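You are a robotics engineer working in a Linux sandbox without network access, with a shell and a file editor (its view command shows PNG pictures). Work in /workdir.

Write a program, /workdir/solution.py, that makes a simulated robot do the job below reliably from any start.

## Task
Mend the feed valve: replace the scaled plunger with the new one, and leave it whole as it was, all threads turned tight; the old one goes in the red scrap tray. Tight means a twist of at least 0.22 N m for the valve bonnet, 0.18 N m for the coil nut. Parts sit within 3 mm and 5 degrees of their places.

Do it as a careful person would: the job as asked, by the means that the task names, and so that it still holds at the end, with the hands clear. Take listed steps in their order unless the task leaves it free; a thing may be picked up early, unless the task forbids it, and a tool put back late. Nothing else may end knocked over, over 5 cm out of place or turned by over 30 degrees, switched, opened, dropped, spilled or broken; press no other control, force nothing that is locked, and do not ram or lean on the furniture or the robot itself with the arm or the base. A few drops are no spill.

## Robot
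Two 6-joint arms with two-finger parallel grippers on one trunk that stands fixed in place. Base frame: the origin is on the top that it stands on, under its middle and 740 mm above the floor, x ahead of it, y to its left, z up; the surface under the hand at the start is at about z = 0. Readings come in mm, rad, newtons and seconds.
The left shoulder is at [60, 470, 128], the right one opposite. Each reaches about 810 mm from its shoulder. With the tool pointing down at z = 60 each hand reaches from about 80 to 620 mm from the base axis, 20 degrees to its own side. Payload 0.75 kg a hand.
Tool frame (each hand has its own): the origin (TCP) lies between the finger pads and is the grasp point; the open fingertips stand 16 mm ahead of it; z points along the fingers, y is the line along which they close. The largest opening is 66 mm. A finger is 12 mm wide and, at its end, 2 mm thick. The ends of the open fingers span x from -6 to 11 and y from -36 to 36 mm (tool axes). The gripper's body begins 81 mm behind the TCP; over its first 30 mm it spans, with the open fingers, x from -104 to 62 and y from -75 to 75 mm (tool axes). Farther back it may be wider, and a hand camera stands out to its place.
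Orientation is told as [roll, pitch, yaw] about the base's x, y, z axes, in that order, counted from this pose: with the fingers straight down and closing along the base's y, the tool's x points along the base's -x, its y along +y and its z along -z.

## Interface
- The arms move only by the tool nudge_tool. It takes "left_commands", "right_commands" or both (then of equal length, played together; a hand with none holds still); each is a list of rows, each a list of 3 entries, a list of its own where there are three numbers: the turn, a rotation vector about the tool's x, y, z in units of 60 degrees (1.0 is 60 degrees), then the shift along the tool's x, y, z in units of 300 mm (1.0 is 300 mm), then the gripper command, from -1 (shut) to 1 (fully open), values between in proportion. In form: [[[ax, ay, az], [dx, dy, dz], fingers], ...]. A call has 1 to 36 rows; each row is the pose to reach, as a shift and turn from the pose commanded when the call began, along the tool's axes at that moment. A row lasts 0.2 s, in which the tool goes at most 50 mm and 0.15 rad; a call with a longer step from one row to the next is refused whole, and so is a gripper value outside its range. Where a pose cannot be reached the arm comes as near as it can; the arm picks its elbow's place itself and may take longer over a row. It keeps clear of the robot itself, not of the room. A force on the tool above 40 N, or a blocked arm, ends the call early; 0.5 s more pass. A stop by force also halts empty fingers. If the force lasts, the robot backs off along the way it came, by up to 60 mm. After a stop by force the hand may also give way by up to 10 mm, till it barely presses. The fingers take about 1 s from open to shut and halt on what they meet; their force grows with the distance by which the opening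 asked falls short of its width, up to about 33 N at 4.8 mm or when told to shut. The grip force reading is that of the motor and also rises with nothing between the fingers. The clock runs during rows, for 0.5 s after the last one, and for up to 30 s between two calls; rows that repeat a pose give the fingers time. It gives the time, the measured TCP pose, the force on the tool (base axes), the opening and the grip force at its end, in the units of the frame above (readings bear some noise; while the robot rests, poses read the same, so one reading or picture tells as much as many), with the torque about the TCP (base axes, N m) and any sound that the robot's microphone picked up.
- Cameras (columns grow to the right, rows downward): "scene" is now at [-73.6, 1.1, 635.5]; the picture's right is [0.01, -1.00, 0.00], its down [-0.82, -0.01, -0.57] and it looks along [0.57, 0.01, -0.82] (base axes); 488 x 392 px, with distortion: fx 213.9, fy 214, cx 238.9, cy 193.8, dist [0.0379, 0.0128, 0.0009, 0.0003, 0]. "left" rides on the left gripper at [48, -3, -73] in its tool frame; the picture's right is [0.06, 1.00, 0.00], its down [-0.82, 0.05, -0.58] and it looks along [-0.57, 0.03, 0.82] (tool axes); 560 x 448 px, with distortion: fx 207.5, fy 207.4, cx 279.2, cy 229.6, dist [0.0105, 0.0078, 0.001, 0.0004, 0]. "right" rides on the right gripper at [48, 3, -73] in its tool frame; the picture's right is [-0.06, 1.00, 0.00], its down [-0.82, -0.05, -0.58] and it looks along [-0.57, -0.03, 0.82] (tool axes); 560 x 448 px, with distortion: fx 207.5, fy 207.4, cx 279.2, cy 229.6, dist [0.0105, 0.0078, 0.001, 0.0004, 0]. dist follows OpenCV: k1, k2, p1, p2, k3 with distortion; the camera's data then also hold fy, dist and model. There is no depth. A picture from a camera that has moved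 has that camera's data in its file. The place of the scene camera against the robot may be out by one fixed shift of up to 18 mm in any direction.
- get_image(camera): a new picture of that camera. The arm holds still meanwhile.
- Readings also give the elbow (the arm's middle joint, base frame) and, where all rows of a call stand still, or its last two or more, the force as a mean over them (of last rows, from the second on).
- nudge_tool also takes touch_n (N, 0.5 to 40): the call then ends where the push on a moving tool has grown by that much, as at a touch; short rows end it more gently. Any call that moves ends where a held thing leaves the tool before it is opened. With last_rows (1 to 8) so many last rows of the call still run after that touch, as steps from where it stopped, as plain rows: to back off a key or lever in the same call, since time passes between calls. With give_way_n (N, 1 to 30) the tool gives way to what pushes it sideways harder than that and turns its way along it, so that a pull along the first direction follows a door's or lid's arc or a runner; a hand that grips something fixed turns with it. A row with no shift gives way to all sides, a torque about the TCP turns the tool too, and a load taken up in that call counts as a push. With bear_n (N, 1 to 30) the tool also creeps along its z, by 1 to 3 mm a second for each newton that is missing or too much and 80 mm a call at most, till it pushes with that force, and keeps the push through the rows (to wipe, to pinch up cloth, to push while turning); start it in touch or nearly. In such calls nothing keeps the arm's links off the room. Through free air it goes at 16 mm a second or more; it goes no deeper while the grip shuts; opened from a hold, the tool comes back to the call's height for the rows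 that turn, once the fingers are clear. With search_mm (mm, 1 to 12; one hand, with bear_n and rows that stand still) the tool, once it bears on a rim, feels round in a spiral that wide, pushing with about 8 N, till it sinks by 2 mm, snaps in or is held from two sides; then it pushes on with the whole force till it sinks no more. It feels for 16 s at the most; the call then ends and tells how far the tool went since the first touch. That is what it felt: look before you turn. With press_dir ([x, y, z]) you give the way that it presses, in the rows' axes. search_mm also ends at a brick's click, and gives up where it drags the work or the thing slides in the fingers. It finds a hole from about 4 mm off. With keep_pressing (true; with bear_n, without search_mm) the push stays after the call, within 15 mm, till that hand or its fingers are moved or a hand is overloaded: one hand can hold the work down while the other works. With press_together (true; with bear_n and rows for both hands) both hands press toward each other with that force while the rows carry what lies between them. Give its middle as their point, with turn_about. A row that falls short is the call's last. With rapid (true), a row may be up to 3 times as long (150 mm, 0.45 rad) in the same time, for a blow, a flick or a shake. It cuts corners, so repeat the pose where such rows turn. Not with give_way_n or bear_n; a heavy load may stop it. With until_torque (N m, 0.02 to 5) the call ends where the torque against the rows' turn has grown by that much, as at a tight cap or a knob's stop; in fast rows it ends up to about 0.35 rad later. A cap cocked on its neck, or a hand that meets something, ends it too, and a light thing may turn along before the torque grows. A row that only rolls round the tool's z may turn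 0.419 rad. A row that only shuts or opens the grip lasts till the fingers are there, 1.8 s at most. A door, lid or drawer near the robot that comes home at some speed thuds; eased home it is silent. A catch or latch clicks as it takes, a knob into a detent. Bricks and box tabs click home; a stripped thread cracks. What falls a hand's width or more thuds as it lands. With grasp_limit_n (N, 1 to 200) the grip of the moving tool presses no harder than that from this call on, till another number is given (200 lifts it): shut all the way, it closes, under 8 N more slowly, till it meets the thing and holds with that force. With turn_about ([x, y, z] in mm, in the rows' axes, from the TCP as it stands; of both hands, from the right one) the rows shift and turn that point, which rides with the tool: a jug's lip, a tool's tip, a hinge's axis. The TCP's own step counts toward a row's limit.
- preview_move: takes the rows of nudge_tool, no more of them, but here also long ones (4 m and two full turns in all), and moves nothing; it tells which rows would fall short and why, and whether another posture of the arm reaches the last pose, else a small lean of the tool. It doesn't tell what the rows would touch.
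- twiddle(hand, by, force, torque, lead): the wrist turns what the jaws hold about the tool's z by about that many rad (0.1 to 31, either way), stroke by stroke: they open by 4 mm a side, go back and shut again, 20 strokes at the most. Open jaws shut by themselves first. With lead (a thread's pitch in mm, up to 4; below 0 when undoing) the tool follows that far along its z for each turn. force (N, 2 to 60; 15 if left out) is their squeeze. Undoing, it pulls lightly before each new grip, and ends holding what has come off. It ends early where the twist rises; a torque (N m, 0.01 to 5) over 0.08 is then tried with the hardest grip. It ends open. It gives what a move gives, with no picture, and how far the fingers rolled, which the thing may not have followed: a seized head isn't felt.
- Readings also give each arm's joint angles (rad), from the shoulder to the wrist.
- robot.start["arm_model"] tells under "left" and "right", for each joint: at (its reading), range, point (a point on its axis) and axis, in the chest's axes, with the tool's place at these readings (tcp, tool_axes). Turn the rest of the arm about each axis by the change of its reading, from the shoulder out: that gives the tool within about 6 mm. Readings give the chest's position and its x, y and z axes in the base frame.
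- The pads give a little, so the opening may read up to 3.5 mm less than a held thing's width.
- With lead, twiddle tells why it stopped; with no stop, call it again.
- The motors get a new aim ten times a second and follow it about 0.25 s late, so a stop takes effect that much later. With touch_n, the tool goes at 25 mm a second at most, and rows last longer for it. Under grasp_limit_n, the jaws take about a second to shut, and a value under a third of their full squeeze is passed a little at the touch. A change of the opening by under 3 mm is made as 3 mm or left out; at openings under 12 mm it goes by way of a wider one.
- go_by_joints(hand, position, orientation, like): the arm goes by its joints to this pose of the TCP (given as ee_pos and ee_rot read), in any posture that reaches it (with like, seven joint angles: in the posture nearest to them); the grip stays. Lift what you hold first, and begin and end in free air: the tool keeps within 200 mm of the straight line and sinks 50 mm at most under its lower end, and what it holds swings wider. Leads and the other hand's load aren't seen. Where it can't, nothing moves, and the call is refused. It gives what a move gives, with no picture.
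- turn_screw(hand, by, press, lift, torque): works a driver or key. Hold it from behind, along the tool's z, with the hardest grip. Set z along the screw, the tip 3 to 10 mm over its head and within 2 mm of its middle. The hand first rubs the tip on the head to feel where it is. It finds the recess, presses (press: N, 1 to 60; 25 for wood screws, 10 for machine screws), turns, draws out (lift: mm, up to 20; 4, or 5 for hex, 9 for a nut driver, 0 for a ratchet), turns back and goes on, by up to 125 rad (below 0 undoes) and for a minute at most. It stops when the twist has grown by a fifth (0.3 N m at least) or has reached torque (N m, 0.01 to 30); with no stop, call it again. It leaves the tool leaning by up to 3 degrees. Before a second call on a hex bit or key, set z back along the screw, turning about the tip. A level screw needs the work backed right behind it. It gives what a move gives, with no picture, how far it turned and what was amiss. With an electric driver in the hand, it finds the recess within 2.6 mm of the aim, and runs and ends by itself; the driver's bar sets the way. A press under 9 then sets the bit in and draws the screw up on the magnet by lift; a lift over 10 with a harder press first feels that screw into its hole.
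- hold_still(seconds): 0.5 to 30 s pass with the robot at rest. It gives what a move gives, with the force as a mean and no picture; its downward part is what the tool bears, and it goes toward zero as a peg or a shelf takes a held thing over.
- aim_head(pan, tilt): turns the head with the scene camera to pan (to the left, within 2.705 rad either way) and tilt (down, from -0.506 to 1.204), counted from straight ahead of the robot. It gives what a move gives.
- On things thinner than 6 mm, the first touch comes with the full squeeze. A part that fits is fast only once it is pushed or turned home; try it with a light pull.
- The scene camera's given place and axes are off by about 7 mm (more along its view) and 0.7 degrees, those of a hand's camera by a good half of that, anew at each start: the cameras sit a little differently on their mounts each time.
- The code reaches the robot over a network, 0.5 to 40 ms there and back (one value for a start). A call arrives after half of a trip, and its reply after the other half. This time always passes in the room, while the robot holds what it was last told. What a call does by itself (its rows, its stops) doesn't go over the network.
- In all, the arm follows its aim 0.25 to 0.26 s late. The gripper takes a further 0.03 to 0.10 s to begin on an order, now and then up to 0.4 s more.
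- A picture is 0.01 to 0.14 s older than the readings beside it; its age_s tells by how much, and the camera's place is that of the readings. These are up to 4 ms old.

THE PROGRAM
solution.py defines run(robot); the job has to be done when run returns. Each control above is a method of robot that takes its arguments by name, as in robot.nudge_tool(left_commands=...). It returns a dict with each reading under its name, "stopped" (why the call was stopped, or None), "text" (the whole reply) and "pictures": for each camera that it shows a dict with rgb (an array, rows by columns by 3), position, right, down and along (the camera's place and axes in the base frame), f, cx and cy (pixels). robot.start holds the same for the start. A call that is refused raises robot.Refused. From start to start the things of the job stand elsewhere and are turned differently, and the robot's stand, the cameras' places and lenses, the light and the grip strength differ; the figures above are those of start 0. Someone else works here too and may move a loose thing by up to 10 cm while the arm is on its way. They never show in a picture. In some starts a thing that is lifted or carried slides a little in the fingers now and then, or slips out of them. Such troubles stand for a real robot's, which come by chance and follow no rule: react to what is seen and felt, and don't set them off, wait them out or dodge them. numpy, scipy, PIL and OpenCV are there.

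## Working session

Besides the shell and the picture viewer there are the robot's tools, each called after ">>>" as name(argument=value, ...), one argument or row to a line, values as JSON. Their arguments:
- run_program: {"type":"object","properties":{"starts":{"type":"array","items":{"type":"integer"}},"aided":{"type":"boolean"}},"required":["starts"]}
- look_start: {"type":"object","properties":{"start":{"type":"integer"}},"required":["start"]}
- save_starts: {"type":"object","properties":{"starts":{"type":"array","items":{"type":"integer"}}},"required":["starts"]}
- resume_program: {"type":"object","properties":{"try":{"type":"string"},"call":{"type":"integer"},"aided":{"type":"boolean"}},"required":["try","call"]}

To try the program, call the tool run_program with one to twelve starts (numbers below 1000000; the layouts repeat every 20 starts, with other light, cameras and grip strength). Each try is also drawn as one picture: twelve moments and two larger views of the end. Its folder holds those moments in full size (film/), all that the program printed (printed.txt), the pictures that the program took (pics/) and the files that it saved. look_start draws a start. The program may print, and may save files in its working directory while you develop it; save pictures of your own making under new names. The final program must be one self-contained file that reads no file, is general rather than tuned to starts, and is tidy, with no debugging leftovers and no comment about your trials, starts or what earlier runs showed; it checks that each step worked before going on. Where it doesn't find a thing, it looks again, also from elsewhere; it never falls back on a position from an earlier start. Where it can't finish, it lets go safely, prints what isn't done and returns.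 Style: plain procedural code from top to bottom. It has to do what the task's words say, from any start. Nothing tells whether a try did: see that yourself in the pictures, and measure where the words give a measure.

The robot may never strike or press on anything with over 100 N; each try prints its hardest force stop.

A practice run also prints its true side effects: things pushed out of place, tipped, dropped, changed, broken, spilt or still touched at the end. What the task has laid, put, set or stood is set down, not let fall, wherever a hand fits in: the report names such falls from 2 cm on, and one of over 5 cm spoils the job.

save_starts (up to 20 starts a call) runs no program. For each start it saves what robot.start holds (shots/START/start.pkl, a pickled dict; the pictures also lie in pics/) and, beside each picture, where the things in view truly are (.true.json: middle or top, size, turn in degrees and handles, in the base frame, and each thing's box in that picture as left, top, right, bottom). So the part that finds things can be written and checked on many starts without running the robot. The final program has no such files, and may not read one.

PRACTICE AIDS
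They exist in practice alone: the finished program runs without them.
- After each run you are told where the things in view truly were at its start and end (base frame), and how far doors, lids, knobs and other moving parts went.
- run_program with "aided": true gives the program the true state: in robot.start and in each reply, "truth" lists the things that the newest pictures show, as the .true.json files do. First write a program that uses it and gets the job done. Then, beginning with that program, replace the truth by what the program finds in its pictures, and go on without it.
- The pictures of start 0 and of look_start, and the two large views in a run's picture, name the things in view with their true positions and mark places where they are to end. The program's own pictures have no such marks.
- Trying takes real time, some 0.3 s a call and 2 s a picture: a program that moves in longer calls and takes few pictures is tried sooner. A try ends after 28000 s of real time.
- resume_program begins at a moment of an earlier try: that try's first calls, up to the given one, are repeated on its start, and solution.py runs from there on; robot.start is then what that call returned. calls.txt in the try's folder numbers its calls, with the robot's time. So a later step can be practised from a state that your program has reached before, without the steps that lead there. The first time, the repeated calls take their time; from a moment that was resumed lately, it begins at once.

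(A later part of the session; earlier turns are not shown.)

```bash
cd /workdir && cat src/50_look.py src/55_find.py
```

```text
# ---------------------------------------------------------------- looking
# THINGS holds each thing's pose: in the board's frame or, while a hand holds
# it, in that hand's tool frame. One fit moves the arm's errors and the things'
# poses together until the shapes' edges lie on the picture's.

FIXED = (1e-3,) * 3 + (1e-5,) * 3
IN_NEST = (0.25, 0.25, 1e-3, 1e-5, 1e-5, 0.004)
ON_VALVE = (0.3, 0.3, 0.3, 0.002, 0.002, 0.02)
ON_AXIS = (0.4, 0.4, 3, 0.002, 0.002, 0.05)
IN_BORE = (0.4, 0.4, 0.3, 0.02, 0.02, 0.01)
STANDING = (3, 3, 0.05, 1e-4, 1e-4, 0.1)
LEANING = (3, 3, 3, 0.2, 0.2, 0.1)
JUST_TAKEN = (1, 0.5, 0.7, 0.005, 0.01, 0.02)
IN_HAND = (0.3, 0.3, 2, 0.003, 0.008, 0.01)


def add_thing(name, pose, freedom):
    THINGS[name] = dict(shape=SHAPES[name], pose=pose, freedom=freedom, hand=None, fallen=False)


def place_of(name):
    thing = THINGS[name]
    return tool_pose(ARMS[thing["hand"]]) @ thing["pose"] if thing["hand"] else thing["pose"]


def view_of(arm, errors, poses):
    """Shapes and their poses in the arm's camera."""
    to_camera, from_tool = inv(camera_pose(arm, errors)), inv(mount_pose(arm, errors))
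    view = {name: (THINGS[name]["shape"], (from_tool if THINGS[name]["hand"] else to_camera) @ pose)
            for name, pose in poses.items()}
    view["fingers"] = (NOW["fingers"], from_tool)
    view["tips"] = (NOW["tips"], from_tool)
    return view


def poses_for(arm):
    return {name: thing["pose"] for name, thing in THINGS.items() if thing["hand"] in (None, arm["hand"])}


def outline_in(cam, view, name):
    others = [view[other] for other in view if other not in (name, "tips")] if name != "tips" else []
    return outline(cam, *view[name], others)


def pivot_of(name, pose):
    """The frame that a thing's freedom is counted in: between the fingers, or at its foot."""
    if name not in PARTS:
        return np.eye(4)
    return frame((0, 0, PARTS[name]["grip"])) if THINGS[name]["hand"] else inv(rest_frame(name, quarters(pose)))


def fit(arm, cam, names, reaches, errors=None, poses=None, freedom=None):
    """Fit the named things and the arm's errors to one picture.

    Optional are a first guess of errors and poses, and another freedom for the thing named last."""
    errors = arm["errors"] if errors is None else errors
    poses = {**poses_for(arm), **(poses or {})}
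    loose = [name for name in names if name in THINGS]
    pivots = {name: pivot_of(name, poses[name]) for name in loose}
    anchors = {name: inv(poses[name] @ pivots[name]) for name in loose}
    prior = np.zeros((30 + 6 * len(loose),) * 2)
    prior[:30, :30] = inv(arm["cover"])
    freedoms = [freedom if freedom and name == names[-1] else THINGS[name]["freedom"] for name in loose]
    prior[30:, 30:] = np.diag(np.array(freedoms, float).ravel() ** -2)
    steps = np.diag(ERROR_SIGMA / 100)
    here, mounted = inv(camera_pose(arm, errors)), inv(mount_pose(arm, errors))
    by_arm = np.array([untwist(here @ camera_pose(arm, errors + s)) / s.sum() for s in steps]).T
    by_mount = np.array([untwist(mounted @ mount_pose(arm, errors + s)) / s.sum() for s in steps]).T
    for turn, reach in enumerate(reaches):
        view = view_of(arm, errors, poses)
        if turn % 2 == 0:
            outlines = {name: outline_in(cam, view, name) for name in names}
            outlines = {name: O for name, O in outlines.items() if len(O) > 5}
        matches = {name: match_edges(cam, view[name][1], O, reach) for name, O in outlines.items()}
        for _ in range(3):
            view = view_of(arm, errors, poses)
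            moved = np.concatenate([errors - arm["errors"]]
                                   + [untwist(anchors[name] @ poses[name] @ pivots[name]) for name in loose])
            H, slope, quality, misses = prior.copy(), prior @ moved, dict.fromkeys(names, 0.0), {}
            for name, (target, n, weight) in matches.items():
                X, M = outlines[name][:, :3], view[name][1]
                P = apply(M, X)
                slack = np.maximum(1, 125 / P[:, 2])
                miss = ((project(cam, P) - target) * n).sum(1) / slack
                g = np.c_[n, -(n * P[:, :2]).sum(1) / P[:, 2]] * (cam["f"] / P[:, 2] / slack)[:, None]
                J = np.zeros((len(X), len(H)))
                rides = name == "tips" or THINGS[name]["hand"]
                J[:, :30] = -np.c_[g, np.cross(P, g)] @ (by_mount if rides else by_arm)
                if name in loose:
                    k = 30 + 6 * loose.index(name)
                    pull = g @ (M @ pivots[name])[:3, :3]
                    J[:, k:k + 6] = np.c_[pull, np.cross(apply(inv(pivots[name]), X), pull)]
                w = weight / (1 + (miss / (0.45 * reach)) ** 2) ** 2
                H += (J.T * w) @ J
                slope += (J.T * w) @ miss
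                quality[name] = float((weight * (abs(miss) < 0.8)).mean())
                misses[name] = miss
            step = -np.linalg.solve(H, slope)
            errors = errors + step[:30]
            for k, name in enumerate(loose):
                poses[name] = poses[name] @ pivots[name] @ twist(step[30 + 6 * k:36 + 6 * k]) @ inv(pivots[name])
    return dict(errors=errors, poses=poses, cover=inv(H)[:30, :30], quality=quality,
                count={name: len(outlines.get(name, ())) for name in names},
                outlines=outlines, matches=matches, misses=misses)


def accept(arm, result, names=None):
    arm["errors"], arm["cover"] = result["errors"], result["cover"]
    for name in result["quality"] if names is None else names:
        if name in THINGS:
            THINGS[name]["pose"] = result["poses"][name]


def allow_shift(arm, size):
    """Allow that the board has slid by about this much."""
    arm["cover"] = arm["cover"] + np.diag(np.r_[size, size, 0, 0, 0, size / 400, np.zeros(24)] ** 2)


def snap(robot, arm):
    """Take a picture. The joints' play is no longer known where they have moved."""
    cam = prepare(robot.get_image(camera=arm["hand"])["pictures"][arm["hand"]])
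    keep = np.ones(30)
    keep[PLAY] = 0.9 * np.exp(-abs(arm["q"] - arm["looked_from"]) / 0.15)
    arm["errors"] = arm["errors"] * keep
    arm["cover"] = arm["cover"] * np.outer(keep, keep) + np.diag((1 - keep ** 2) * ERROR_SIGMA ** 2)
    arm["looked_from"] = arm["q"]
    allow_shift(arm, 0.15)
    NOW["fingers"], NOW["tips"] = finger_shape(arm["width"], whole=True), finger_shape(arm["width"])
    return cam


def errors_for(arm, camera):
    """The likeliest errors of the arm that put its camera at this pose."""
    errors = arm["errors"]
    for _ in range(3):
        here = inv(camera_pose(arm, errors))
        J = np.array([untwist(here @ camera_pose(arm, errors + s)) / s.sum() for s in np.diag(ERROR_SIGMA / 100)]).T
        gain = arm["cover"] @ J.T @ inv(J @ arm["cover"] @ J.T + np.diag([25] * 3 + [1e-7] * 3))
        errors = errors + gain @ untwist(here @ camera)
    return errors


def landmarks():
    return [name for name, thing in THINGS.items() if thing["freedom"] in (FIXED, IN_NEST, ON_VALVE)]


def fixtures(arm):
    """The landmarks, where the camera is near enough to the valve to see them well."""
    return landmarks() if norm(tool_pose(arm)[:2, 3]) < 260 else ["board"]


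def overall(result):
    counts = result["count"]
    return sum(result["quality"][n] * counts[n] for n in counts) / max(30, sum(counts.values()))


def take_bearings(arm, cam, wide=False):
    """Find the camera's true pose from the board and the valve. Tells whether that worked."""
    names = landmarks()
    result = fit(arm, cam, names, (3, 2, 1.5, 1))
    if wide or overall(result) < 0.6:
        view = view_of(arm, arm["errors"], poses_for(arm))
        M, edges = view["board"][1], []
        for name in names:
            O, P = outline_in(cam, view, name), THINGS[name]["pose"]
            edges.append(np.c_[apply(P, O[:, :3]), O[:, 3:6] @ P[:3, :3].T, O[:, 6:9] @ P[:3, :3].T])
        if len(np.vstack(edges)) < 20:
            return False
        half = 13 if wide else 4
        turns = grid(rx=spread(half, 0.8), ry=spread(half, 0.8), rz=spread(0.7 * half, 2))
        for guess in likeliest(cam, M, np.vstack(edges), turns @ M, 5 if wide else 2):
            other = fit(arm, cam, names, (5, 4, 3, 2, 1.5, 1), errors_for(arm, inv(guess)))
            result = max(result, other, key=overall)
    report(arm, cam, result)
    if overall(result) < 0.5:
        return False
    accept(arm, result)
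    return True


def find_fingertips(arm, cam):
    """Find how the camera sits on the hand."""
    shape, M = view_of(arm, arm["errors"], {})["tips"]
    results = []
    for guess in likeliest(cam, M, outline(cam, shape, M), M @ grid(*[spread(9, 1)] * 3), 3):
        errors = arm["errors"].copy()
        errors[MOUNT] = untwist(inv(arm["mount"]) @ inv(guess))
        results.append(fit(arm, cam, ["tips"], (3, 2, 1.5, 1), errors))
    result = max(results, key=overall)
    report(arm, cam, result)
    if overall(result) < 0.75:
        return False
    accept(arm, result)
    return True


def find_board(picture):
    """The board's pose in the base frame from a picture of the scene camera, and how well it fits."""
    cam = prepare(picture)
    to_camera = inv(given_pose(cam))
    shape = [solid for name in ("board", "body", "coil", "washer", "nut") for solid in SHAPES[name]]
    best = None
    M = to_camera @ frame((350, 0, 0))
    O = outline(cam, shape, M)
    rim = O[:, 9] == 0
    O = np.vstack([O[rim][::2], O[~rim][::max(1, (~rim).sum() // 60)]])
    guesses = M @ grid(spread(120, 6), spread(240, 6), rz=spread(12, 3))
    return inv(to_camera) @ likeliest(cam, M, O, guesses, 1)[0]


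def report(arm, cam, result):
    pass


# ---------------------------------------------------------------- finding loose things
# The picture is laid onto a level plane over the board, where a part's upper
# face shows as a ring of its colour. The edge fit then confirms and refines it.

CELL = 1.5
PLANE = np.stack(np.meshgrid(spread(260, CELL), spread(500, CELL), indexing="ij"), -1)
ON_BOARD = (abs(PLANE) < (166, 416)).all(2)
BY_VALVE = (abs(PLANE) < (53, 68)).all(2)


def laid_flat(arm, cam, z):
    """Redness, yellowness and brightness over the plane at height z, and where the plane is in view."""
    if "tints" not in cam:
        x = np.log(cv2.GaussianBlur(cam["rgb"].astype(np.float32), (0, 0), 0.7) + 4)
        cam["tints"] = np.dstack([x[..., 0] - x[..., 1], x[..., 1] - x[..., 2], x[..., :2].mean(2)])
        cam["free"] = free_view(arm, cam)
    P = apply(inv(camera_pose(arm)), np.dstack([PLANE, np.full(PLANE.shape[:2], z)]))
    u, v = project(cam, P).astype(np.float32).transpose(2, 0, 1)
    seen = (cv2.remap(cam["free"], u, v, cv2.INTER_NEAREST) > 0) & (P[..., 2] > 0.5 * norm(P, axis=2))
    return cv2.remap(cam["tints"], u, v, cv2.INTER_LINEAR), seen


def free_view(arm, cam):
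    """The part of the picture that the gripper and its load leave free."""
    free = np.full(cam["rgb"].shape[:2], 1, np.uint8)
    from_tool = inv(mount_pose(arm))
    y = arm["width"] / 2 - 1.5
    for b in (-1, 1):
        corners = [(10, b * y, 18), (-3, b * y, 18), (-18, b * y, -62), (30, b * y, -55),
                   (10, b * (y + 8), 18), (22, b * (y + 90), -40), (-18, b * (y + 60), -62)]
        cv2.fillConvexPoly(free, cv2.convexHull(project(cam, apply(from_tool, corners)).astype(np.int32)), 0)
    if arm["holds"]:
        thing = THINGS[arm["holds"]]
        P = apply(from_tool @ thing["pose"], np.vstack([solid["E"][:, :3] for solid in thing["shape"]]))
        cv2.fillConvexPoly(free, cv2.convexHull(project(cam, P).astype(np.int32)), 0)
    return cv2.erode(free, np.ones((5, 5)))


def colour_map(arm, cam, colour, z):
    """How much each cell of the plane at height z has this colour, judged against the board's wood."""
    if "wood" not in cam:
        tints, seen = laid_flat(arm, cam, BOARD_TOP)
        some = tints[seen & ON_BOARD & (tints[..., 0] > 0.1) & (tints[..., 0] < 0.5)]
        cam["wood"] = np.median(some, 0) if len(some) > 100 else np.array([0.24, 0.42, 4.7])
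    tints, seen = laid_flat(arm, cam, z)
    red, yellow, light = (tints - cam["wood"]).transpose(2, 0, 1)

    def above(x, low, high):
        return np.clip((x - low) / (high - low), 0, 1)

    pale = above(-red - yellow, 0.2, 0.42) * above(red, -0.55, -0.4)
    maps = {"brass": above(yellow, 0.12, 0.32) * above(-red, -0.3, -0.18),
            "green": above(-red, 0.42, 0.6),
            "red": above(red, 0.35, 0.6),
            "steel": pale * above(light, -1.3, -0.8),
            "black": pale * above(-light, 0.6, 1.0)}
    maps["other"] = np.max(list(maps.values()), 0)
    return maps[colour].astype(np.float32), seen


def ring_mean(values, seen, inner, outer):
    """The mean over a ring round each cell, and the share of that ring that is in view."""
    r = np.hypot(*np.meshgrid(*[spread(outer, CELL)] * 2))
    ring = ((r >= inner) & (r <= outer)).astype(np.float32)
    share = cv2.filter2D(seen.astype(np.float32), -1, ring / ring.sum())
    return cv2.filter2D(values * seen, -1, ring / ring.sum()) / np.maximum(share, 0.05), share


def face_scores(arm, cam, name):
    """For each cell of the board, how much it looks as if the part stood there."""
    scores, shares = 0, []
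    for colour, z, inner, outer, weight in MARKS[name]:
        values, seen = colour_map(arm, cam, colour, z - PARTS[name]["bottom"] + BOARD_TOP)
        mean, share = ring_mean(values, seen, inner, outer)
        scores = scores + weight * mean
        shares.append(share)
    return scores * (shares[0] > 0.6) * (ON_BOARD & ~BY_VALVE)


def spot(arm, cam, name, near, radius):
    """Find the part standing on the board within this radius of a point. Tells whether it is there."""
    thing = THINGS[name]
    scores = face_scores(arm, cam, name) * (norm(PLANE - near, axis=2) < radius)
    for _ in range(4):
        best = np.unravel_index(scores.argmax(), scores.shape)
        if scores[best] < 0.3:
            break
        guess = resting(name, PLANE[best], yaw_of(thing["pose"]))
        if name == "coil":
            M = inv(camera_pose(arm)) @ guess
            moves = grid(spread(6, 1.5), spread(6, 1.5), rz=spread(45, 3))
            guess = camera_pose(arm) @ likeliest(cam, M, outline(cam, thing["shape"], M), M @ moves, 1)[0]
        result = fit(arm, cam, fixtures(arm) + [name], (3, 2, 1.5, 1, 1), poses={name: guess})
        report(arm, cam, result)
        if result["quality"][name] > (0.25 if "plunger" in name else 0.5):
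            accept(arm, result)
            return True
        scores[norm(PLANE - PLANE[best], axis=2) < 12] = 0
    return False


def floor_under(xy):
    """The height of the table, the board or whatever low thing is at this point."""
    levels = [0.0]
    for name in ("board", "body", "tray"):
        above = apply(inv(THINGS[name]["pose"]), (*xy, 24))
        levels += [24 - entry(solid, above, np.array([[0, 0, -1.0]]))[0] for solid in SHAPES[name]]
    return max(level for level in levels if level < 24)


def rests_on_line(arm, cam, name, point):
    """The part's likeliest poses on the line of sight through this point, for each way in which it can rest."""
    camera, yaw = camera_pose(arm), yaw_of(THINGS[name]["pose"])
    for tipped, height in enumerate(PARTS[name]["rests"]):
        floor = BOARD_TOP
        for _ in range(2):
            xy = (point + (camera[:3, 3] - point) * (floor + height - point[2]) / (camera[2, 3] - point[2]))[:2]
            floor = floor_under(xy)
        turns = spread(45, 3) if name == "coil" else spread(24, 6) if tipped == 1 else (0,)
        rest = rest_frame(name, tipped)
        moves = inv(rest) @ grid(spread(12, 1.5), spread(12, 1.5), rz=turns) @ rest
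        for k in range(8 if tipped == 1 else 1):
            M = inv(camera) @ resting(name, xy, yaw + k * math.pi / 4, floor, tipped)
            O = outline(cam, SHAPES[name], M)
            if len(O) > 15:
                yield camera @ likeliest(cam, M, O, M @ moves, 1)[0]


def make_out(arm, cam, name, point):
    """Find how a fallen part rests near this point. Tells whether it is there."""
    def merit(result):
        return (result["quality"][name] - 0.4) * math.sqrt(result["count"][name])

    results = [fit(arm, cam, [name], (2, 1.5, 1, 1), poses={name: guess})
               for guess in rests_on_line(arm, cam, name, point)]
    if not results:
        return False
    guess = {name: max(results, key=merit)["poses"][name]}
    flat, leaning = (fit(arm, cam, fixtures(arm) + [name], (3, 2, 1.5, 1, 1), poses=guess, freedom=freedom)
                     for freedom in (STANDING, LEANING))
    result = leaning if leaning["quality"][name] > flat["quality"][name] + 0.15 else flat
    report(arm, cam, result)
    if result["quality"][name] < (0.35 if "plunger" in name else 0.55) or result["count"][name] < 25:
        return False
    accept(arm, result)
    return True


def spot_fallen(arm, cam, name, near, radius):
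    """Find a part that rests in any way, on the board or beside it. Tells whether it is there."""
    z, eye = BOARD_TOP + 8, camera_pose(arm)[:3, 3]
    values, seen = colour_map(arm, cam, PARTS[name]["colour"], z)
    outside = ring_mean(values, seen, 28, 34)[0]
    for other, thing in THINGS.items():
        for solid in thing["shape"] if other not in (name, "board", "tray") else ():
            P = apply(thing["pose"], solid["corners"])
            shadow = P[:, :2] + (P[:, :2] - eye[:2]) * ((P[:, 2] - z) / np.maximum(eye[2] - P[:, 2], 5))[:, None]
            cells = np.round((shadow - PLANE[0, 0]) / CELL).astype(np.int32)[:, ::-1]
            if P[:, 2].max() > z or PARTS[name]["colour"] == "steel":
                cv2.fillConvexPoly(values, cv2.convexHull(cells), 0)
    inside, share = ring_mean(values, seen, 0, 0.45 * PARTS[name]["width"])
    scores = (inside - 0.7 * outside) * (share > 0.5) * (norm(PLANE - near, axis=2) < radius)
    for _ in range(4):
        best = np.unravel_index(scores.argmax(), scores.shape)
        if scores[best] < 0.2:
            break
        if make_out(arm, cam, name, np.r_[PLANE[best], z]):
            return True
        scores[norm(PLANE - PLANE[best], axis=2) < 20] = 0
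    return False


def spot_tray(arm, cam):
    """Find the tray as a red oblong. Tells whether enough of it is in view."""
    (low, low_seen), (high, high_seen) = (colour_map(arm, cam, "red", z) for z in (TRAY_FLOOR, 38))
    outside = (low < 0.5) & low_seen | (high < 0.5) & high_seen
    votes = (low_seen & high_seen & ~outside).astype(np.float32) - outside
    x, y = np.meshgrid(spread(96, CELL), spread(96, CELL), indexing="ij")
    best = (0.0, None)
    for yaw in spread(90, 6) * DEGREE:
        c, s = math.cos(yaw), math.sin(yaw)
        floor = (abs(x * c + y * s) < 48) & (abs(y * c - x * s) < 63)
        scores = cv2.filter2D(votes, -1, floor / floor.sum(), borderType=cv2.BORDER_CONSTANT)
        if scores.max() > best[0]:
            best = scores.max(), upright(*PLANE[scores > scores.max() - 0.01].mean(0), 0, yaw)
    if best[0] < 0.6:
        return False
    add_thing("tray", best[1], STANDING)
    return True


def is_bare(arm, cam, xy):
    """Whether the board is seen to be empty round this point."""
    for z in (BOARD_TOP, 55):
        values, seen = colour_map(arm, cam, "other", z)
        near = (norm(PLANE - xy, axis=2) < 38) & seen & ON_BOARD
        if (values[near] > 0.6).sum() * CELL ** 2 > 40:
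            return False
    return True
```

```bash
cd /workdir && cat src/60_move.py src/70_handle.py
```

```text
# ---------------------------------------------------------------- moving
# The joints are soft and stick, so each is commanded ahead of its goal, by a
# lead that depends on its load and direction and is corrected as the arm moves.

DROOP = np.array([0, -0.0205, -0.022, 0, 0, 0])
STICK = np.array([0.005, 0.002, 0.004, 0.004, 0.004, 0.007])
STICK_BY_LOAD = np.array([0, 0.010, 0.010, 0, 0, 0])


class Failed(Exception):
    """The job can't go on."""


class Stopped(Failed):
    """A move through free air has been stopped."""


class Lost(Failed):
    """A part has slipped out of the fingers, or is not where it was put."""


def leads(arm, q):
    """How far the commands must run ahead for the joints to move down, rest, move up."""
    load = gravity_load(arm, q)
    half = STICK + STICK_BY_LOAD * abs(load)
    low, high = DROOP * abs(load) + np.outer((-1, 1), half) + arm["lead"]
    return np.array([low, (low + high) / 2, high])


def rows_to(arm, targets):
    """The rows that lead from the last command through these commanded joint angles."""
    here, rows = inv(arm["sent"]), []
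    for q in targets:
        arm["sent"], arm["aim"] = forward(arm, q)[0], q
        step = untwist(here @ arm["sent"])
        rows.append([(step[3:] / (math.pi / 3)).tolist(), (step[:3] / 300).tolist(), arm["grip"]])
    return rows


def send(robot, arm, rows, **options):
    """Play these rows. Tells whether they ran to their end."""
    reply = note(robot.nudge_tool(**{arm["hand"] + "_commands": rows}, **options))
    if reply["stopped"] or "search_mm" in options:
        take_command(robot, arm)
    name = arm["holds"]
    if name and not grips(arm, name):
        give_up_hold(arm, place_of(name), STANDING)
        raise Lost(f"the {name} has slipped out")
    return not reply["stopped"]


def command(robot, arm, targets, **options):
    """Send the arm through these commanded joint angles, one per row."""
    return all(send(robot, arm, rows_to(arm, targets[k:k + 36]), **options) for k in range(0, len(targets), 36))


def grips(arm, name):
    return -5 < arm["width"] - PARTS[name]["width"] < 2.5


def give_up_hold(arm, pose, freedom):
    THINGS[arm["holds"]].update(pose=pose, hand=None, freedom=freedom)
    arm["holds"] = None


def take_command(robot, arm, pose=None):
    """Give the arm an absolute command, so that its aim is known."""
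    q = arm["q"] if pose is None else joints_for(arm, pose, arm["q"])
    q = q + leads(arm, q)[1]
    M = forward(arm, q)[0]
    angles = Rotation.from_matrix(M[:3, :3] @ DOWN).as_euler("xyz")
    note(robot.go_by_joints(hand=arm["hand"], position=M[:3, 3].tolist(), orientation=angles.tolist(),
                            like=np.insert(q * arm["signs"], 2, 0.0).tolist()))
    arm["sent"], arm["aim"] = M, q


def follow(robot, arm, path, free=True):
    """Lead the joints along a path of readings. In free air the leads are corrected afterwards."""
    far, way, targets = arm["q"].copy(), np.zeros(6, int), []
    for q in path:
        way = np.where(abs(q - far) > 0.0008, np.sign(q - far), way).astype(int)
        far = np.where((q - far) * way > 0, q, far)
        targets.append(far + leads(arm, far)[way + 1, np.arange(6)])
    if not command(robot, arm, targets) and free:
        raise Stopped(NOW["reply"]["stopped"])
    if free:
        short = np.clip(far - arm["q"], -0.01, 0.01) * abs(way)
        arm["lead"] += 0.2 * short * np.array([np.where(way < 0, 1, 0.3), np.where(way > 0, 1, 0.3)])


def straight_path(arm, q, goal, pace):
    """Joint readings along a straight line to the goal, easing in and out."""
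    start = tool_pose(arm, q)
    shift, turn = goal[:3, 3] - start[:3, 3], rotvec(goal[:3, :3] @ start[:3, :3].T)
    span = max(norm(shift) / pace, norm(turn) / 0.1)
    sizes = np.array([0.4] + [1.0] * math.ceil(span - 1.2) + [0.5, 0.2, 0.1]) if span > 0.15 else np.array([0.8, 0.2])
    path = []
    for u in np.cumsum(sizes) / sizes.sum():
        q = joints_for(arm, frame(start[:3, 3] + u * shift, rot(u * turn) @ start[:3, :3]), q)
        if q is None:
            raise Failed("a pose is out of reach")
        path.append(q)
    return path


def plan(arm, goals, pace=30.0):
    path = [arm["q"]]
    for goal in goals:
        path += straight_path(arm, path[-1], goal, pace)
    return np.array(path[1:])


def glide(robot, arm, *goals, pace=30.0, free=True):
    follow(robot, arm, plan(arm, goals, pace), free)


def settle(robot, arm, goal, within):
    """Correct, with as little motion of the joints as will do, until the tool is at the goal."""
    for _ in range(12):
        M = tool_pose(arm)
        miss = np.r_[goal[:3, 3] - M[:3, 3], rotvec(goal[:3, :3] @ M[:3, :3].T)]
        weights = np.array([1, 1, 0.6, 40, 40, 25])
        if norm(miss[:3]) > 4 or norm(miss[3:5]) > 0.018 or abs(miss[5]) > 0.05:
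            glide(robot, arm, goal)
            continue
        if norm(miss[:2]) < within and abs(miss[2]) < 1.6 * within:
            return
        J = true_jacobian(arm, arm["q"]) * weights[:, None]
        step = np.linalg.solve(J.T @ J + np.diag([40, 60, 60, 50, 25, 5]) ** 2, J.T @ (miss * weights))
        follow(robot, arm, [arm["q"] + step] * 2)


def set_grip(robot, arm, opening):
    """Let the joints rest, then open or shut the fingers."""
    rest = rows_to(arm, [arm["q"] + leads(arm, arm["q"])[1]])[0]
    arm["grip"] = float(np.clip(opening / 33 - 1, -1, 1))
    send(robot, arm, [rest] + [rest[:2] + [arm["grip"]]] * 2)


def roll_to(robot, arm, angle, step=0.4, **options):
    """Turn the wrist to this joint reading, with the other joints at rest."""
    rest, start = arm["aim"][:5], arm["aim"][5]
    count = max(1, math.ceil(abs(angle - start) / step))
    return command(robot, arm, [np.r_[rest, a] for a in np.linspace(start, angle, count + 1)[1:]], **options)


def face(robot, arm, yaw):
    """Roll the wrist until the tool has this yaw."""
    angle = wrap(arm["q"][5] - wrap(yaw - yaw_of(tool_pose(arm))))
    if abs(angle - arm["q"][5]) > 0.3:
        roll_to(robot, arm, np.clip(angle, -2.9, 2.9))


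# ---------------------------------------------------------------- keeping clear

def heights_on(name, pose):
    return apply(pose, np.vstack([solid["corners"] for solid in SHAPES[name]]))[:, 2]


def hand_points(opening):
    """Points on the gripper's body, the wrist, the camera and the fingers."""
    points = [(x, y, z) for x in np.linspace(-104, 62, 10) for y in np.linspace(-75, 75, 9) for z in (-81, -111)]
    points += [(x, y, z) for x, y in polygon(45, 10) for z in (-140, -170, -200)]
    points += [(x, y, -55) for x in (35, 55, 75) for y in (-22, 0, 22)]
    for back in np.linspace(0, 80, 11):
        points += [(x, b * (opening / 2 + y), 16 - back) for x in (-1 - 0.17 * back, 4, 8.6 + 0.22 * back)
                   for y in (0, 2.5 + 0.35 * back) for b in (-1, 1)]
    return np.array(points)


def gap(points, ignore=None, floor=BOARD_TOP):
    """The least distance of these points from the things that rise above this floor."""
    least = np.inf
    for name, thing in THINGS.items():
        if name != ignore and not thing["hand"]:
            P = apply(inv(thing["pose"]), points)
            for solid in thing["shape"]:
                if apply(thing["pose"], solid["corners"])[:, 2].max() > floor + 1:
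                    least = min(least, (P @ solid["nrm"].T - solid["off"]).max(1).min())
    return least


def room_at(pose, opening, ignore=None, floor=BOARD_TOP):
    """How clear the hand is at this pose of the things, and of whatever may stand beyond the board."""
    points = apply(pose, hand_points(opening))
    beyond = max(points[:, 0].max() - 250, abs(points[:, 1]).max() - 425)
    return min(gap(points, ignore, floor), -beyond)


def over_all(arm, pose):
    """This tool pose, raised so far that the hand and its load pass over everything."""
    top = max([100] + [heights_on(name, thing["pose"]).max() for name, thing in THINGS.items()
                       if name in PARTS and not thing["hand"]])
    low = apply(pose, hand_points(arm["width"]))[:, 2].min()
    if arm["holds"]:
        low = min(low, heights_on(arm["holds"], pose @ THINGS[arm["holds"]]["pose"]).min() - 4)
    return raised(pose, max(0, top + 13 - low))


def route(arm, goal):
    """The poses on the way up, across and down to the goal. A long roll goes by way of the wrist's middle."""
    here = tool_pose(arm)
    if norm(goal[:2, 3] - here[:2, 3]) < 8 and norm(rotvec(inv(here) @ goal)) < 0.5:
        return [goal]
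    poses = [here, over_all(arm, here), over_all(arm, goal), goal]
    if abs(wrap(yaw_of(goal) - yaw_of(here))) > 1.2:
        halfway = (poses[1] + poses[2])[:3, 3] / 2
        poses.insert(2, over_all(arm, hovering(arm, halfway, reaching(arm, halfway)[0])))
    return [b for a, b in zip(poses, poses[1:]) if norm(untwist(inv(a) @ b)) > 1e-3]


def travel(robot, arm, goal):
    glide(robot, arm, *route(arm, goal))


def can_travel(arm, goal):
    """Whether the arm gets to the goal, with its wrist well bent all the way."""
    try:
        return plan(arm, route(arm, goal))[:, 4].min() > 0.3
    except Failed:
        return False


def withdraw(robot, arm):
    """Raise the hand clear of everything and turn its camera to the front."""
    glide(robot, arm, over_all(arm, raised(tool_pose(arm), 5)), pace=12)
    face(robot, arm, 0.0)


# ---------------------------------------------------------------- looking about

def side(arm):
    return 1 if arm["hand"] == "left" else -1


def rest_pose(arm):
    return NOW["base"] @ frame((250, 310 * side(arm), 250), pointing())


def call_in(robot, arm):
    """Send the other arm out of the way."""
    for other in ARMS.values():
        if other is not arm and norm(tool_pose(other)[:3, 3] - rest_pose(other)[:3, 3]) > 40:
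            travel(robot, other, rest_pose(other))


def calibrate(robot, arm):
    """Learn the arm's errors from pictures of the valve, taken in four postures."""
    s = side(arm)
    views = [frame((-40, 130 * s, 200), pointing(0, -0.15)), hovering(arm, (-60, 20 * s, 200)),
             frame((-40, 90 * s, 180), pointing(-s, 0.3)), hovering(arm, (-10, 0, 185))]
    good, mounted = 0, False
    for view in views + views[:2]:
        glide(robot, arm, view)
        cam = snap(robot, arm)
        mounted = mounted or find_fingertips(arm, cam)
        good += take_bearings(arm, cam, wide=not good) or take_bearings(arm, cam, wide=True)
        if good >= 4 and mounted:
            return
    raise Failed(f"the {arm['hand']} hand's camera could not make out the valve")


def lookouts(arm, near):
    """Places from which to look for a thing that was last near this point."""
    offsets = [(10, 0), (70, 60), (70, -60), (-20, 130), (-20, -130), (-120, 0), (110, 0),
               (-140, 130), (-140, -130), (60, 200), (60, -200)]
    for offset in offsets:
        p = np.r_[np.clip(np.add(near, offset), (-170, -350), (130, 350)), 180]
        if reaching(arm, p)[1] < 0.5 and norm(p[:2] - shoulder(arm)[:2]) > 170:
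            yield hovering(arm, p)


def search(robot, arm, name, near):
    """Look from one place after another. Tells whether the thing was found."""
    for pose in lookouts(arm, near):
        travel(robot, arm, pose)
        cam = snap(robot, arm)
        take_bearings(arm, cam)
        if name == "tray":
            found = spot_tray(arm, cam)
        else:
            found = (spot_fallen if THINGS[name]["fallen"] else spot)(arm, cam, name, near, 300)
        if found:
            return True
    return False


def displacements(name):
    """The ways in which a part may be off its supposed pose: slid down in the fingers, shifted or raised."""
    thing = THINGS[name]
    if thing["hand"]:
        return grid(spread(1, 1), z=np.arange(-40, 6, 0.7))
    if thing["freedom"] == STANDING:
        return grid(spread(12, 1.5), spread(12, 1.5))
    if name == "coil":
        return grid(z=np.arange(-9, 30, 1.0), rz=spread(45, 3))
    return grid(spread(1, 1), spread(1, 1), np.arange(-9, 30, 1.0))


def support(result, name):
    return result["quality"][name] * result["count"][name]


def examine(arm, cam, name, freedom=None):
    """Fit the part together with the landmarks. Tells whether it is there."""
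    thing = THINGS[name]
    names = [other for other in fixtures(arm) if other != name] + [name]
    result = fit(arm, cam, names, (3, 2, 1.5, 1, 1), freedom=freedom)
    if result["quality"][name] < 0.8 and result["count"][name]:
        view = view_of(arm, result["errors"], poses_for(arm))
        M = view[name][1]
        for guess in likeliest(cam, M, outline_in(cam, view, name), M @ displacements(name), 3):
            poses = {name: thing["pose"] @ inv(M) @ guess}
            other = fit(arm, cam, names, (2, 1.5, 1, 1), result["errors"], poses, freedom)
            if (support(other, name) > 1.2 * support(result, name) + 3
                    and other["quality"][name] > result["quality"][name] + 0.12):
                result = other
    report(arm, cam, result)
    if result["quality"][name] < (0.3 if "plunger" in name else 0.5):
        return False
    accept(arm, result)
    return True


def inspect(robot, arm, name, freedom=None):
    return examine(arm, snap(robot, arm), name, freedom)


# ---------------------------------------------------------------- parts on the board

def grasp_pose(name, R, off=PAD_MIDDLE):
    """The tool pose that has the part's axis this far along the tool's x."""
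    return frame(apply(THINGS[name]["pose"], (0, 0, PARTS[name]["grip"])) - R[:, 0] * off, R)


def opening_for(name):
    return min(66, PARTS[name]["width"] + 20)


def grasp_axes(arm, name):
    """Tool axes with which to take an upright part, and with which the hand also reaches the valve."""
    pose = THINGS[name]["pose"]
    outward, lean = reaching(arm, apply(pose, (0, 0, PARTS[name]["grip"] + 55)))
    if name == "coil":
        return pointing(yaw_of(pose), lean)
    if "plunger" in name:
        lean = max(lean, reaching(arm, (0, 0, 155))[1])
    elif THINGS[name]["freedom"] != STANDING:
        return pointing()

    def cost(yaw):
        room = room_at(grasp_pose(name, pointing(yaw, lean)), opening_for(name), name)
        return abs(yaw - (outward if lean else 0)) + max(0, 10 - room)

    return pointing(min(spread(1.5, 0.25), key=cost), lean)


def squared(name, pose):
    """A part's pose in the tool frame once the pads have centred it and laid it flat against them."""
    x, _, z = apply(pose, middle_of(name))
    return frame((x, 0, z), rot((0, math.atan2(pose[0, 2], pose[2, 2]), 0))) @ frame(-middle_of(name))


def take_hold(robot, arm, name):
    """Shut the fingers on the part. Tells whether they have it."""
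    set_grip(robot, arm, 0)
    if not grips(arm, name):
        set_grip(robot, arm, opening_for(name))
        return False
    pose = squared(name, inv(tool_pose(arm)) @ THINGS[name]["pose"])
    THINGS[name].update(pose=pose, hand=arm["hand"], freedom=IN_HAND)
    arm["holds"] = name
    inspect(robot, arm, name, JUST_TAKEN)
    return True


def let_go(robot, arm, pose, freedom):
    """Stop pressing and open the fingers. The part then has this pose."""
    name = arm["holds"]
    give_up_hold(arm, pose, freedom)
    take_command(robot, arm)
    set_grip(robot, arm, PARTS[name]["width"] + 14)


def pick_up(robot, arm, name):
    """Take a part that stands on the board, wherever it is by now."""
    thing = THINGS[name]
    set_grip(robot, arm, opening_for(name))
    for _ in range(6):
        R = grasp_axes(arm, name)
        travel(robot, arm, raised(grasp_pose(name, R), 75 if name == "bonnet" else 55))
        expected = thing["pose"][:2, 3]
        if not spot(arm, snap(robot, arm), name, expected, 130):
            if not search(robot, arm, name, expected):
                raise Lost(f"the {name} is not standing on the board")
            continue
        if norm(thing["pose"][:2, 3] - expected) > 6:
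            continue
        R = grasp_axes(arm, name) if name == "coil" else R
        glide(robot, arm, raised(grasp_pose(name, R), 25), grasp_pose(name, R), pace=12)
        if inspect(robot, arm, name):
            settle(robot, arm, grasp_pose(name, R), 0.9)
            if take_hold(robot, arm, name):
                return
    raise Failed(f"the {name} could not be picked up")


def holding_at(arm, pose):
    """The tool pose that has the held part at this pose."""
    return pose @ inv(THINGS[arm["holds"]]["pose"])


def places_for(arm):
    """Poses on the board for the held part, as near to upright as the hand can lean, the handiest first."""
    name, home = arm["holds"], shoulder(arm)[:2]
    in_hand = THINGS[name]["pose"]
    lean = wrap(math.atan2(in_hand[0, 2], in_hand[2, 2]) + 1) + math.pi - 1
    tipped = int(np.clip(math.ceil((lean - 1.05) / (math.pi / 2)), 0, len(PARTS[name]["rests"]) - 1))
    others = [thing["pose"][:2, 3] for other, thing in THINGS.items()
              if other in PARTS and thing["freedom"] == STANDING]
    yaws = np.array([0, -1, 1, -2, 2, -3, 3]) * math.pi / 4 if lean > 0.6 else [0.0]
    cells = [np.array((x, y)) for x in spread(120, 15) for y in spread(330, 15)]
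    for xy in sorted(cells, key=lambda xy: norm(xy) + 0.5 * norm(xy - home)):
        crowded = abs(xy[1]) < 125 or any(norm(xy - other) < 85 for other in others)
        if crowded or not 240 < norm(xy - home) < 530 or gap(np.array([[*xy, 18]])) < 48:
            continue
        for yaw in yaws:
            pose = resting(name, xy, yaw, tipped=tipped)
            tools = [holding_at(arm, pose)] + [middle_grasp(name, pose, pointing(yaw, TURNING_LEAN))] * bool(tipped)
            if all(room_at(tool, opening_for(name)) > 15 for tool in tools) and all(can_travel(arm, t) for t in tools):
                yield pose


def set_down(robot, arm, pose):
    """Lower the held part until it rests at about this pose, let go and rise."""
    name = arm["holds"]
    glide(robot, arm, holding_at(arm, raised(pose, 15)))
    inspect(robot, arm, name)
    glide(robot, arm, holding_at(arm, raised(pose, -3)), pace=4, free=False)
    rest = rest_frame(name, quarters(pose))
    foot, floor = place_of(name) @ inv(rest), (pose @ inv(rest))[2, 3]
    let_go(robot, arm, upright(*foot[:2, 3], floor, yaw_of(foot)) @ rest, STANDING)
    glide(robot, arm, raised(tool_pose(arm), 30), pace=12)


def park(robot, arm):
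    """Set the held part on an empty place of the board."""
    name, taken = arm["holds"], []
    for pose in places_for(arm):
        xy = apply(pose, middle_of(name))[:2]
        if any(norm(xy - other) < 60 for other in taken):
            continue
        travel(robot, arm, over_all(arm, holding_at(arm, pose)))
        if is_bare(arm, snap(robot, arm), xy):
            return set_down(robot, arm, pose)
        taken.append(xy)
        inspect(robot, arm, name)
    raise Failed(f"there is no room on the board for the {name}")


def in_tray(name):
    return (abs(apply(inv(THINGS["tray"]["pose"]) @ place_of(name), middle_of(name))) < (47, 62, 50)).all()


def scrap(robot, arm):
    """Stand the held plunger in the tray."""
    name = arm["holds"]
    for _ in range(5):
        xy = THINGS["tray"]["pose"][:2, 3]
        pose = resting(name, xy, yaw_of(place_of(name)), TRAY_FLOOR)
        travel(robot, arm, over_all(arm, holding_at(arm, pose)))
        if not spot_tray(arm, snap(robot, arm)):
            if not search(robot, arm, "tray", xy):
                raise Failed("the tray was not found")
            travel(robot, arm, over_all(arm, holding_at(arm, pose)))
        if norm(THINGS["tray"]["pose"][:2, 3] - xy) < 15:
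            set_down(robot, arm, pose)
            cam = snap(robot, arm)
            if not (examine(arm, cam, name) or spot_fallen(arm, cam, name, xy, 90)) or not in_tray(name):
                raise Lost(f"the {name} is not seen in the tray")
            return
    raise Failed("the tray does not stay in its place")


# ---------------------------------------------------------------- fallen parts
# A part that lies on its side or upside down is taken with the hand leaning
# back and set down with the hand leaning forward: a quarter turn each time.

TURNING_LEAN = -0.63


def middle_grasp(name, pose, R):
    """The tool pose that has a resting part's middle between the fingertips, as deep as the floor allows."""
    height = PARTS[name]["rests"][quarters(pose)]
    depth = min(6, (height - 1 - 4.8 * abs(R[2, 0])) / -R[2, 2])
    return frame(apply(pose, middle_of(name)) - R @ (PAD_MIDDLE, 0, 16 - depth), R)


def axes_for_fallen(arm, name):
    """Tool axes with which the hand gets at a fallen part, if possible such that it can turn it."""
    pose = THINGS[name]["pose"]
    tipped, choices = quarters(pose), []
    floor = (pose @ inv(rest_frame(name, tipped)))[2, 3]
    any_way = tipped != 1 and name != "coil"
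    for turn in np.arange(-5, 7) * math.pi / 6 if any_way else (0, -0.3, 0.3):
        for lean in (TURNING_LEAN, 0, 0.4, 0.8):
            goal = middle_grasp(name, pose, pointing(turn if any_way else yaw_of(pose) + turn, lean))
            room = min(room_at(raised(goal, dz), PARTS[name]["width"] + 16, name, floor) for dz in (0, 30, 60))
            cost = 2 * abs(lean - TURNING_LEAN * bool(tipped)) + 0.3 * abs(turn) + 0.4 * max(0, 10 - room)
            if room > 0:
                choices.append((cost, goal))
    for _, goal in sorted(choices, key=lambda choice: choice[0]):
        if can_travel(arm, goal):
            return goal[:3, :3]
    raise Failed(f"the hand can't get at the fallen {name}")


def pick_up_fallen(robot, arm, name):
    """Take a fallen part. Tells whether that worked; two looks on the way make sure of how it rests."""
    thing = THINGS[name]
    set_grip(robot, arm, PARTS[name]["width"] + 16)
    R = axes_for_fallen(arm, name)
    travel(robot, arm, raised(middle_grasp(name, thing["pose"], R), 55))
    for closer in (True, False):
        before = thing["pose"]
        middle = apply(before, middle_of(name))
        if not make_out(arm, snap(robot, arm), name, middle) or quarters(thing["pose"]) != quarters(before):
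            return False
        turn = wrap(yaw_of(thing["pose"]) - yaw_of(before))
        if abs(turn) > 0.4 or norm(apply(thing["pose"], middle_of(name)) - middle) > 15:
            return False
        R = rot((0, 0, turn)) @ R
        goal = middle_grasp(name, thing["pose"], R)
        if closer:
            glide(robot, arm, raised(goal, 25), goal, pace=12)
    settle(robot, arm, goal, 0.9)
    return take_hold(robot, arm, name)


def retrieve(robot, arm, name):
    """Find a fallen part and pick it up."""
    near, seen = apply(THINGS[name]["pose"], middle_of(name))[:2], False
    for _ in range(5):
        if not seen and not search(robot, arm, name, near):
            raise Failed(f"the {name} was not found")
        before = THINGS[name]["pose"]
        if pick_up_fallen(robot, arm, name):
            return
        seen = THINGS[name]["pose"] is not before
    raise Failed(f"the fallen {name} could not be picked up")
```

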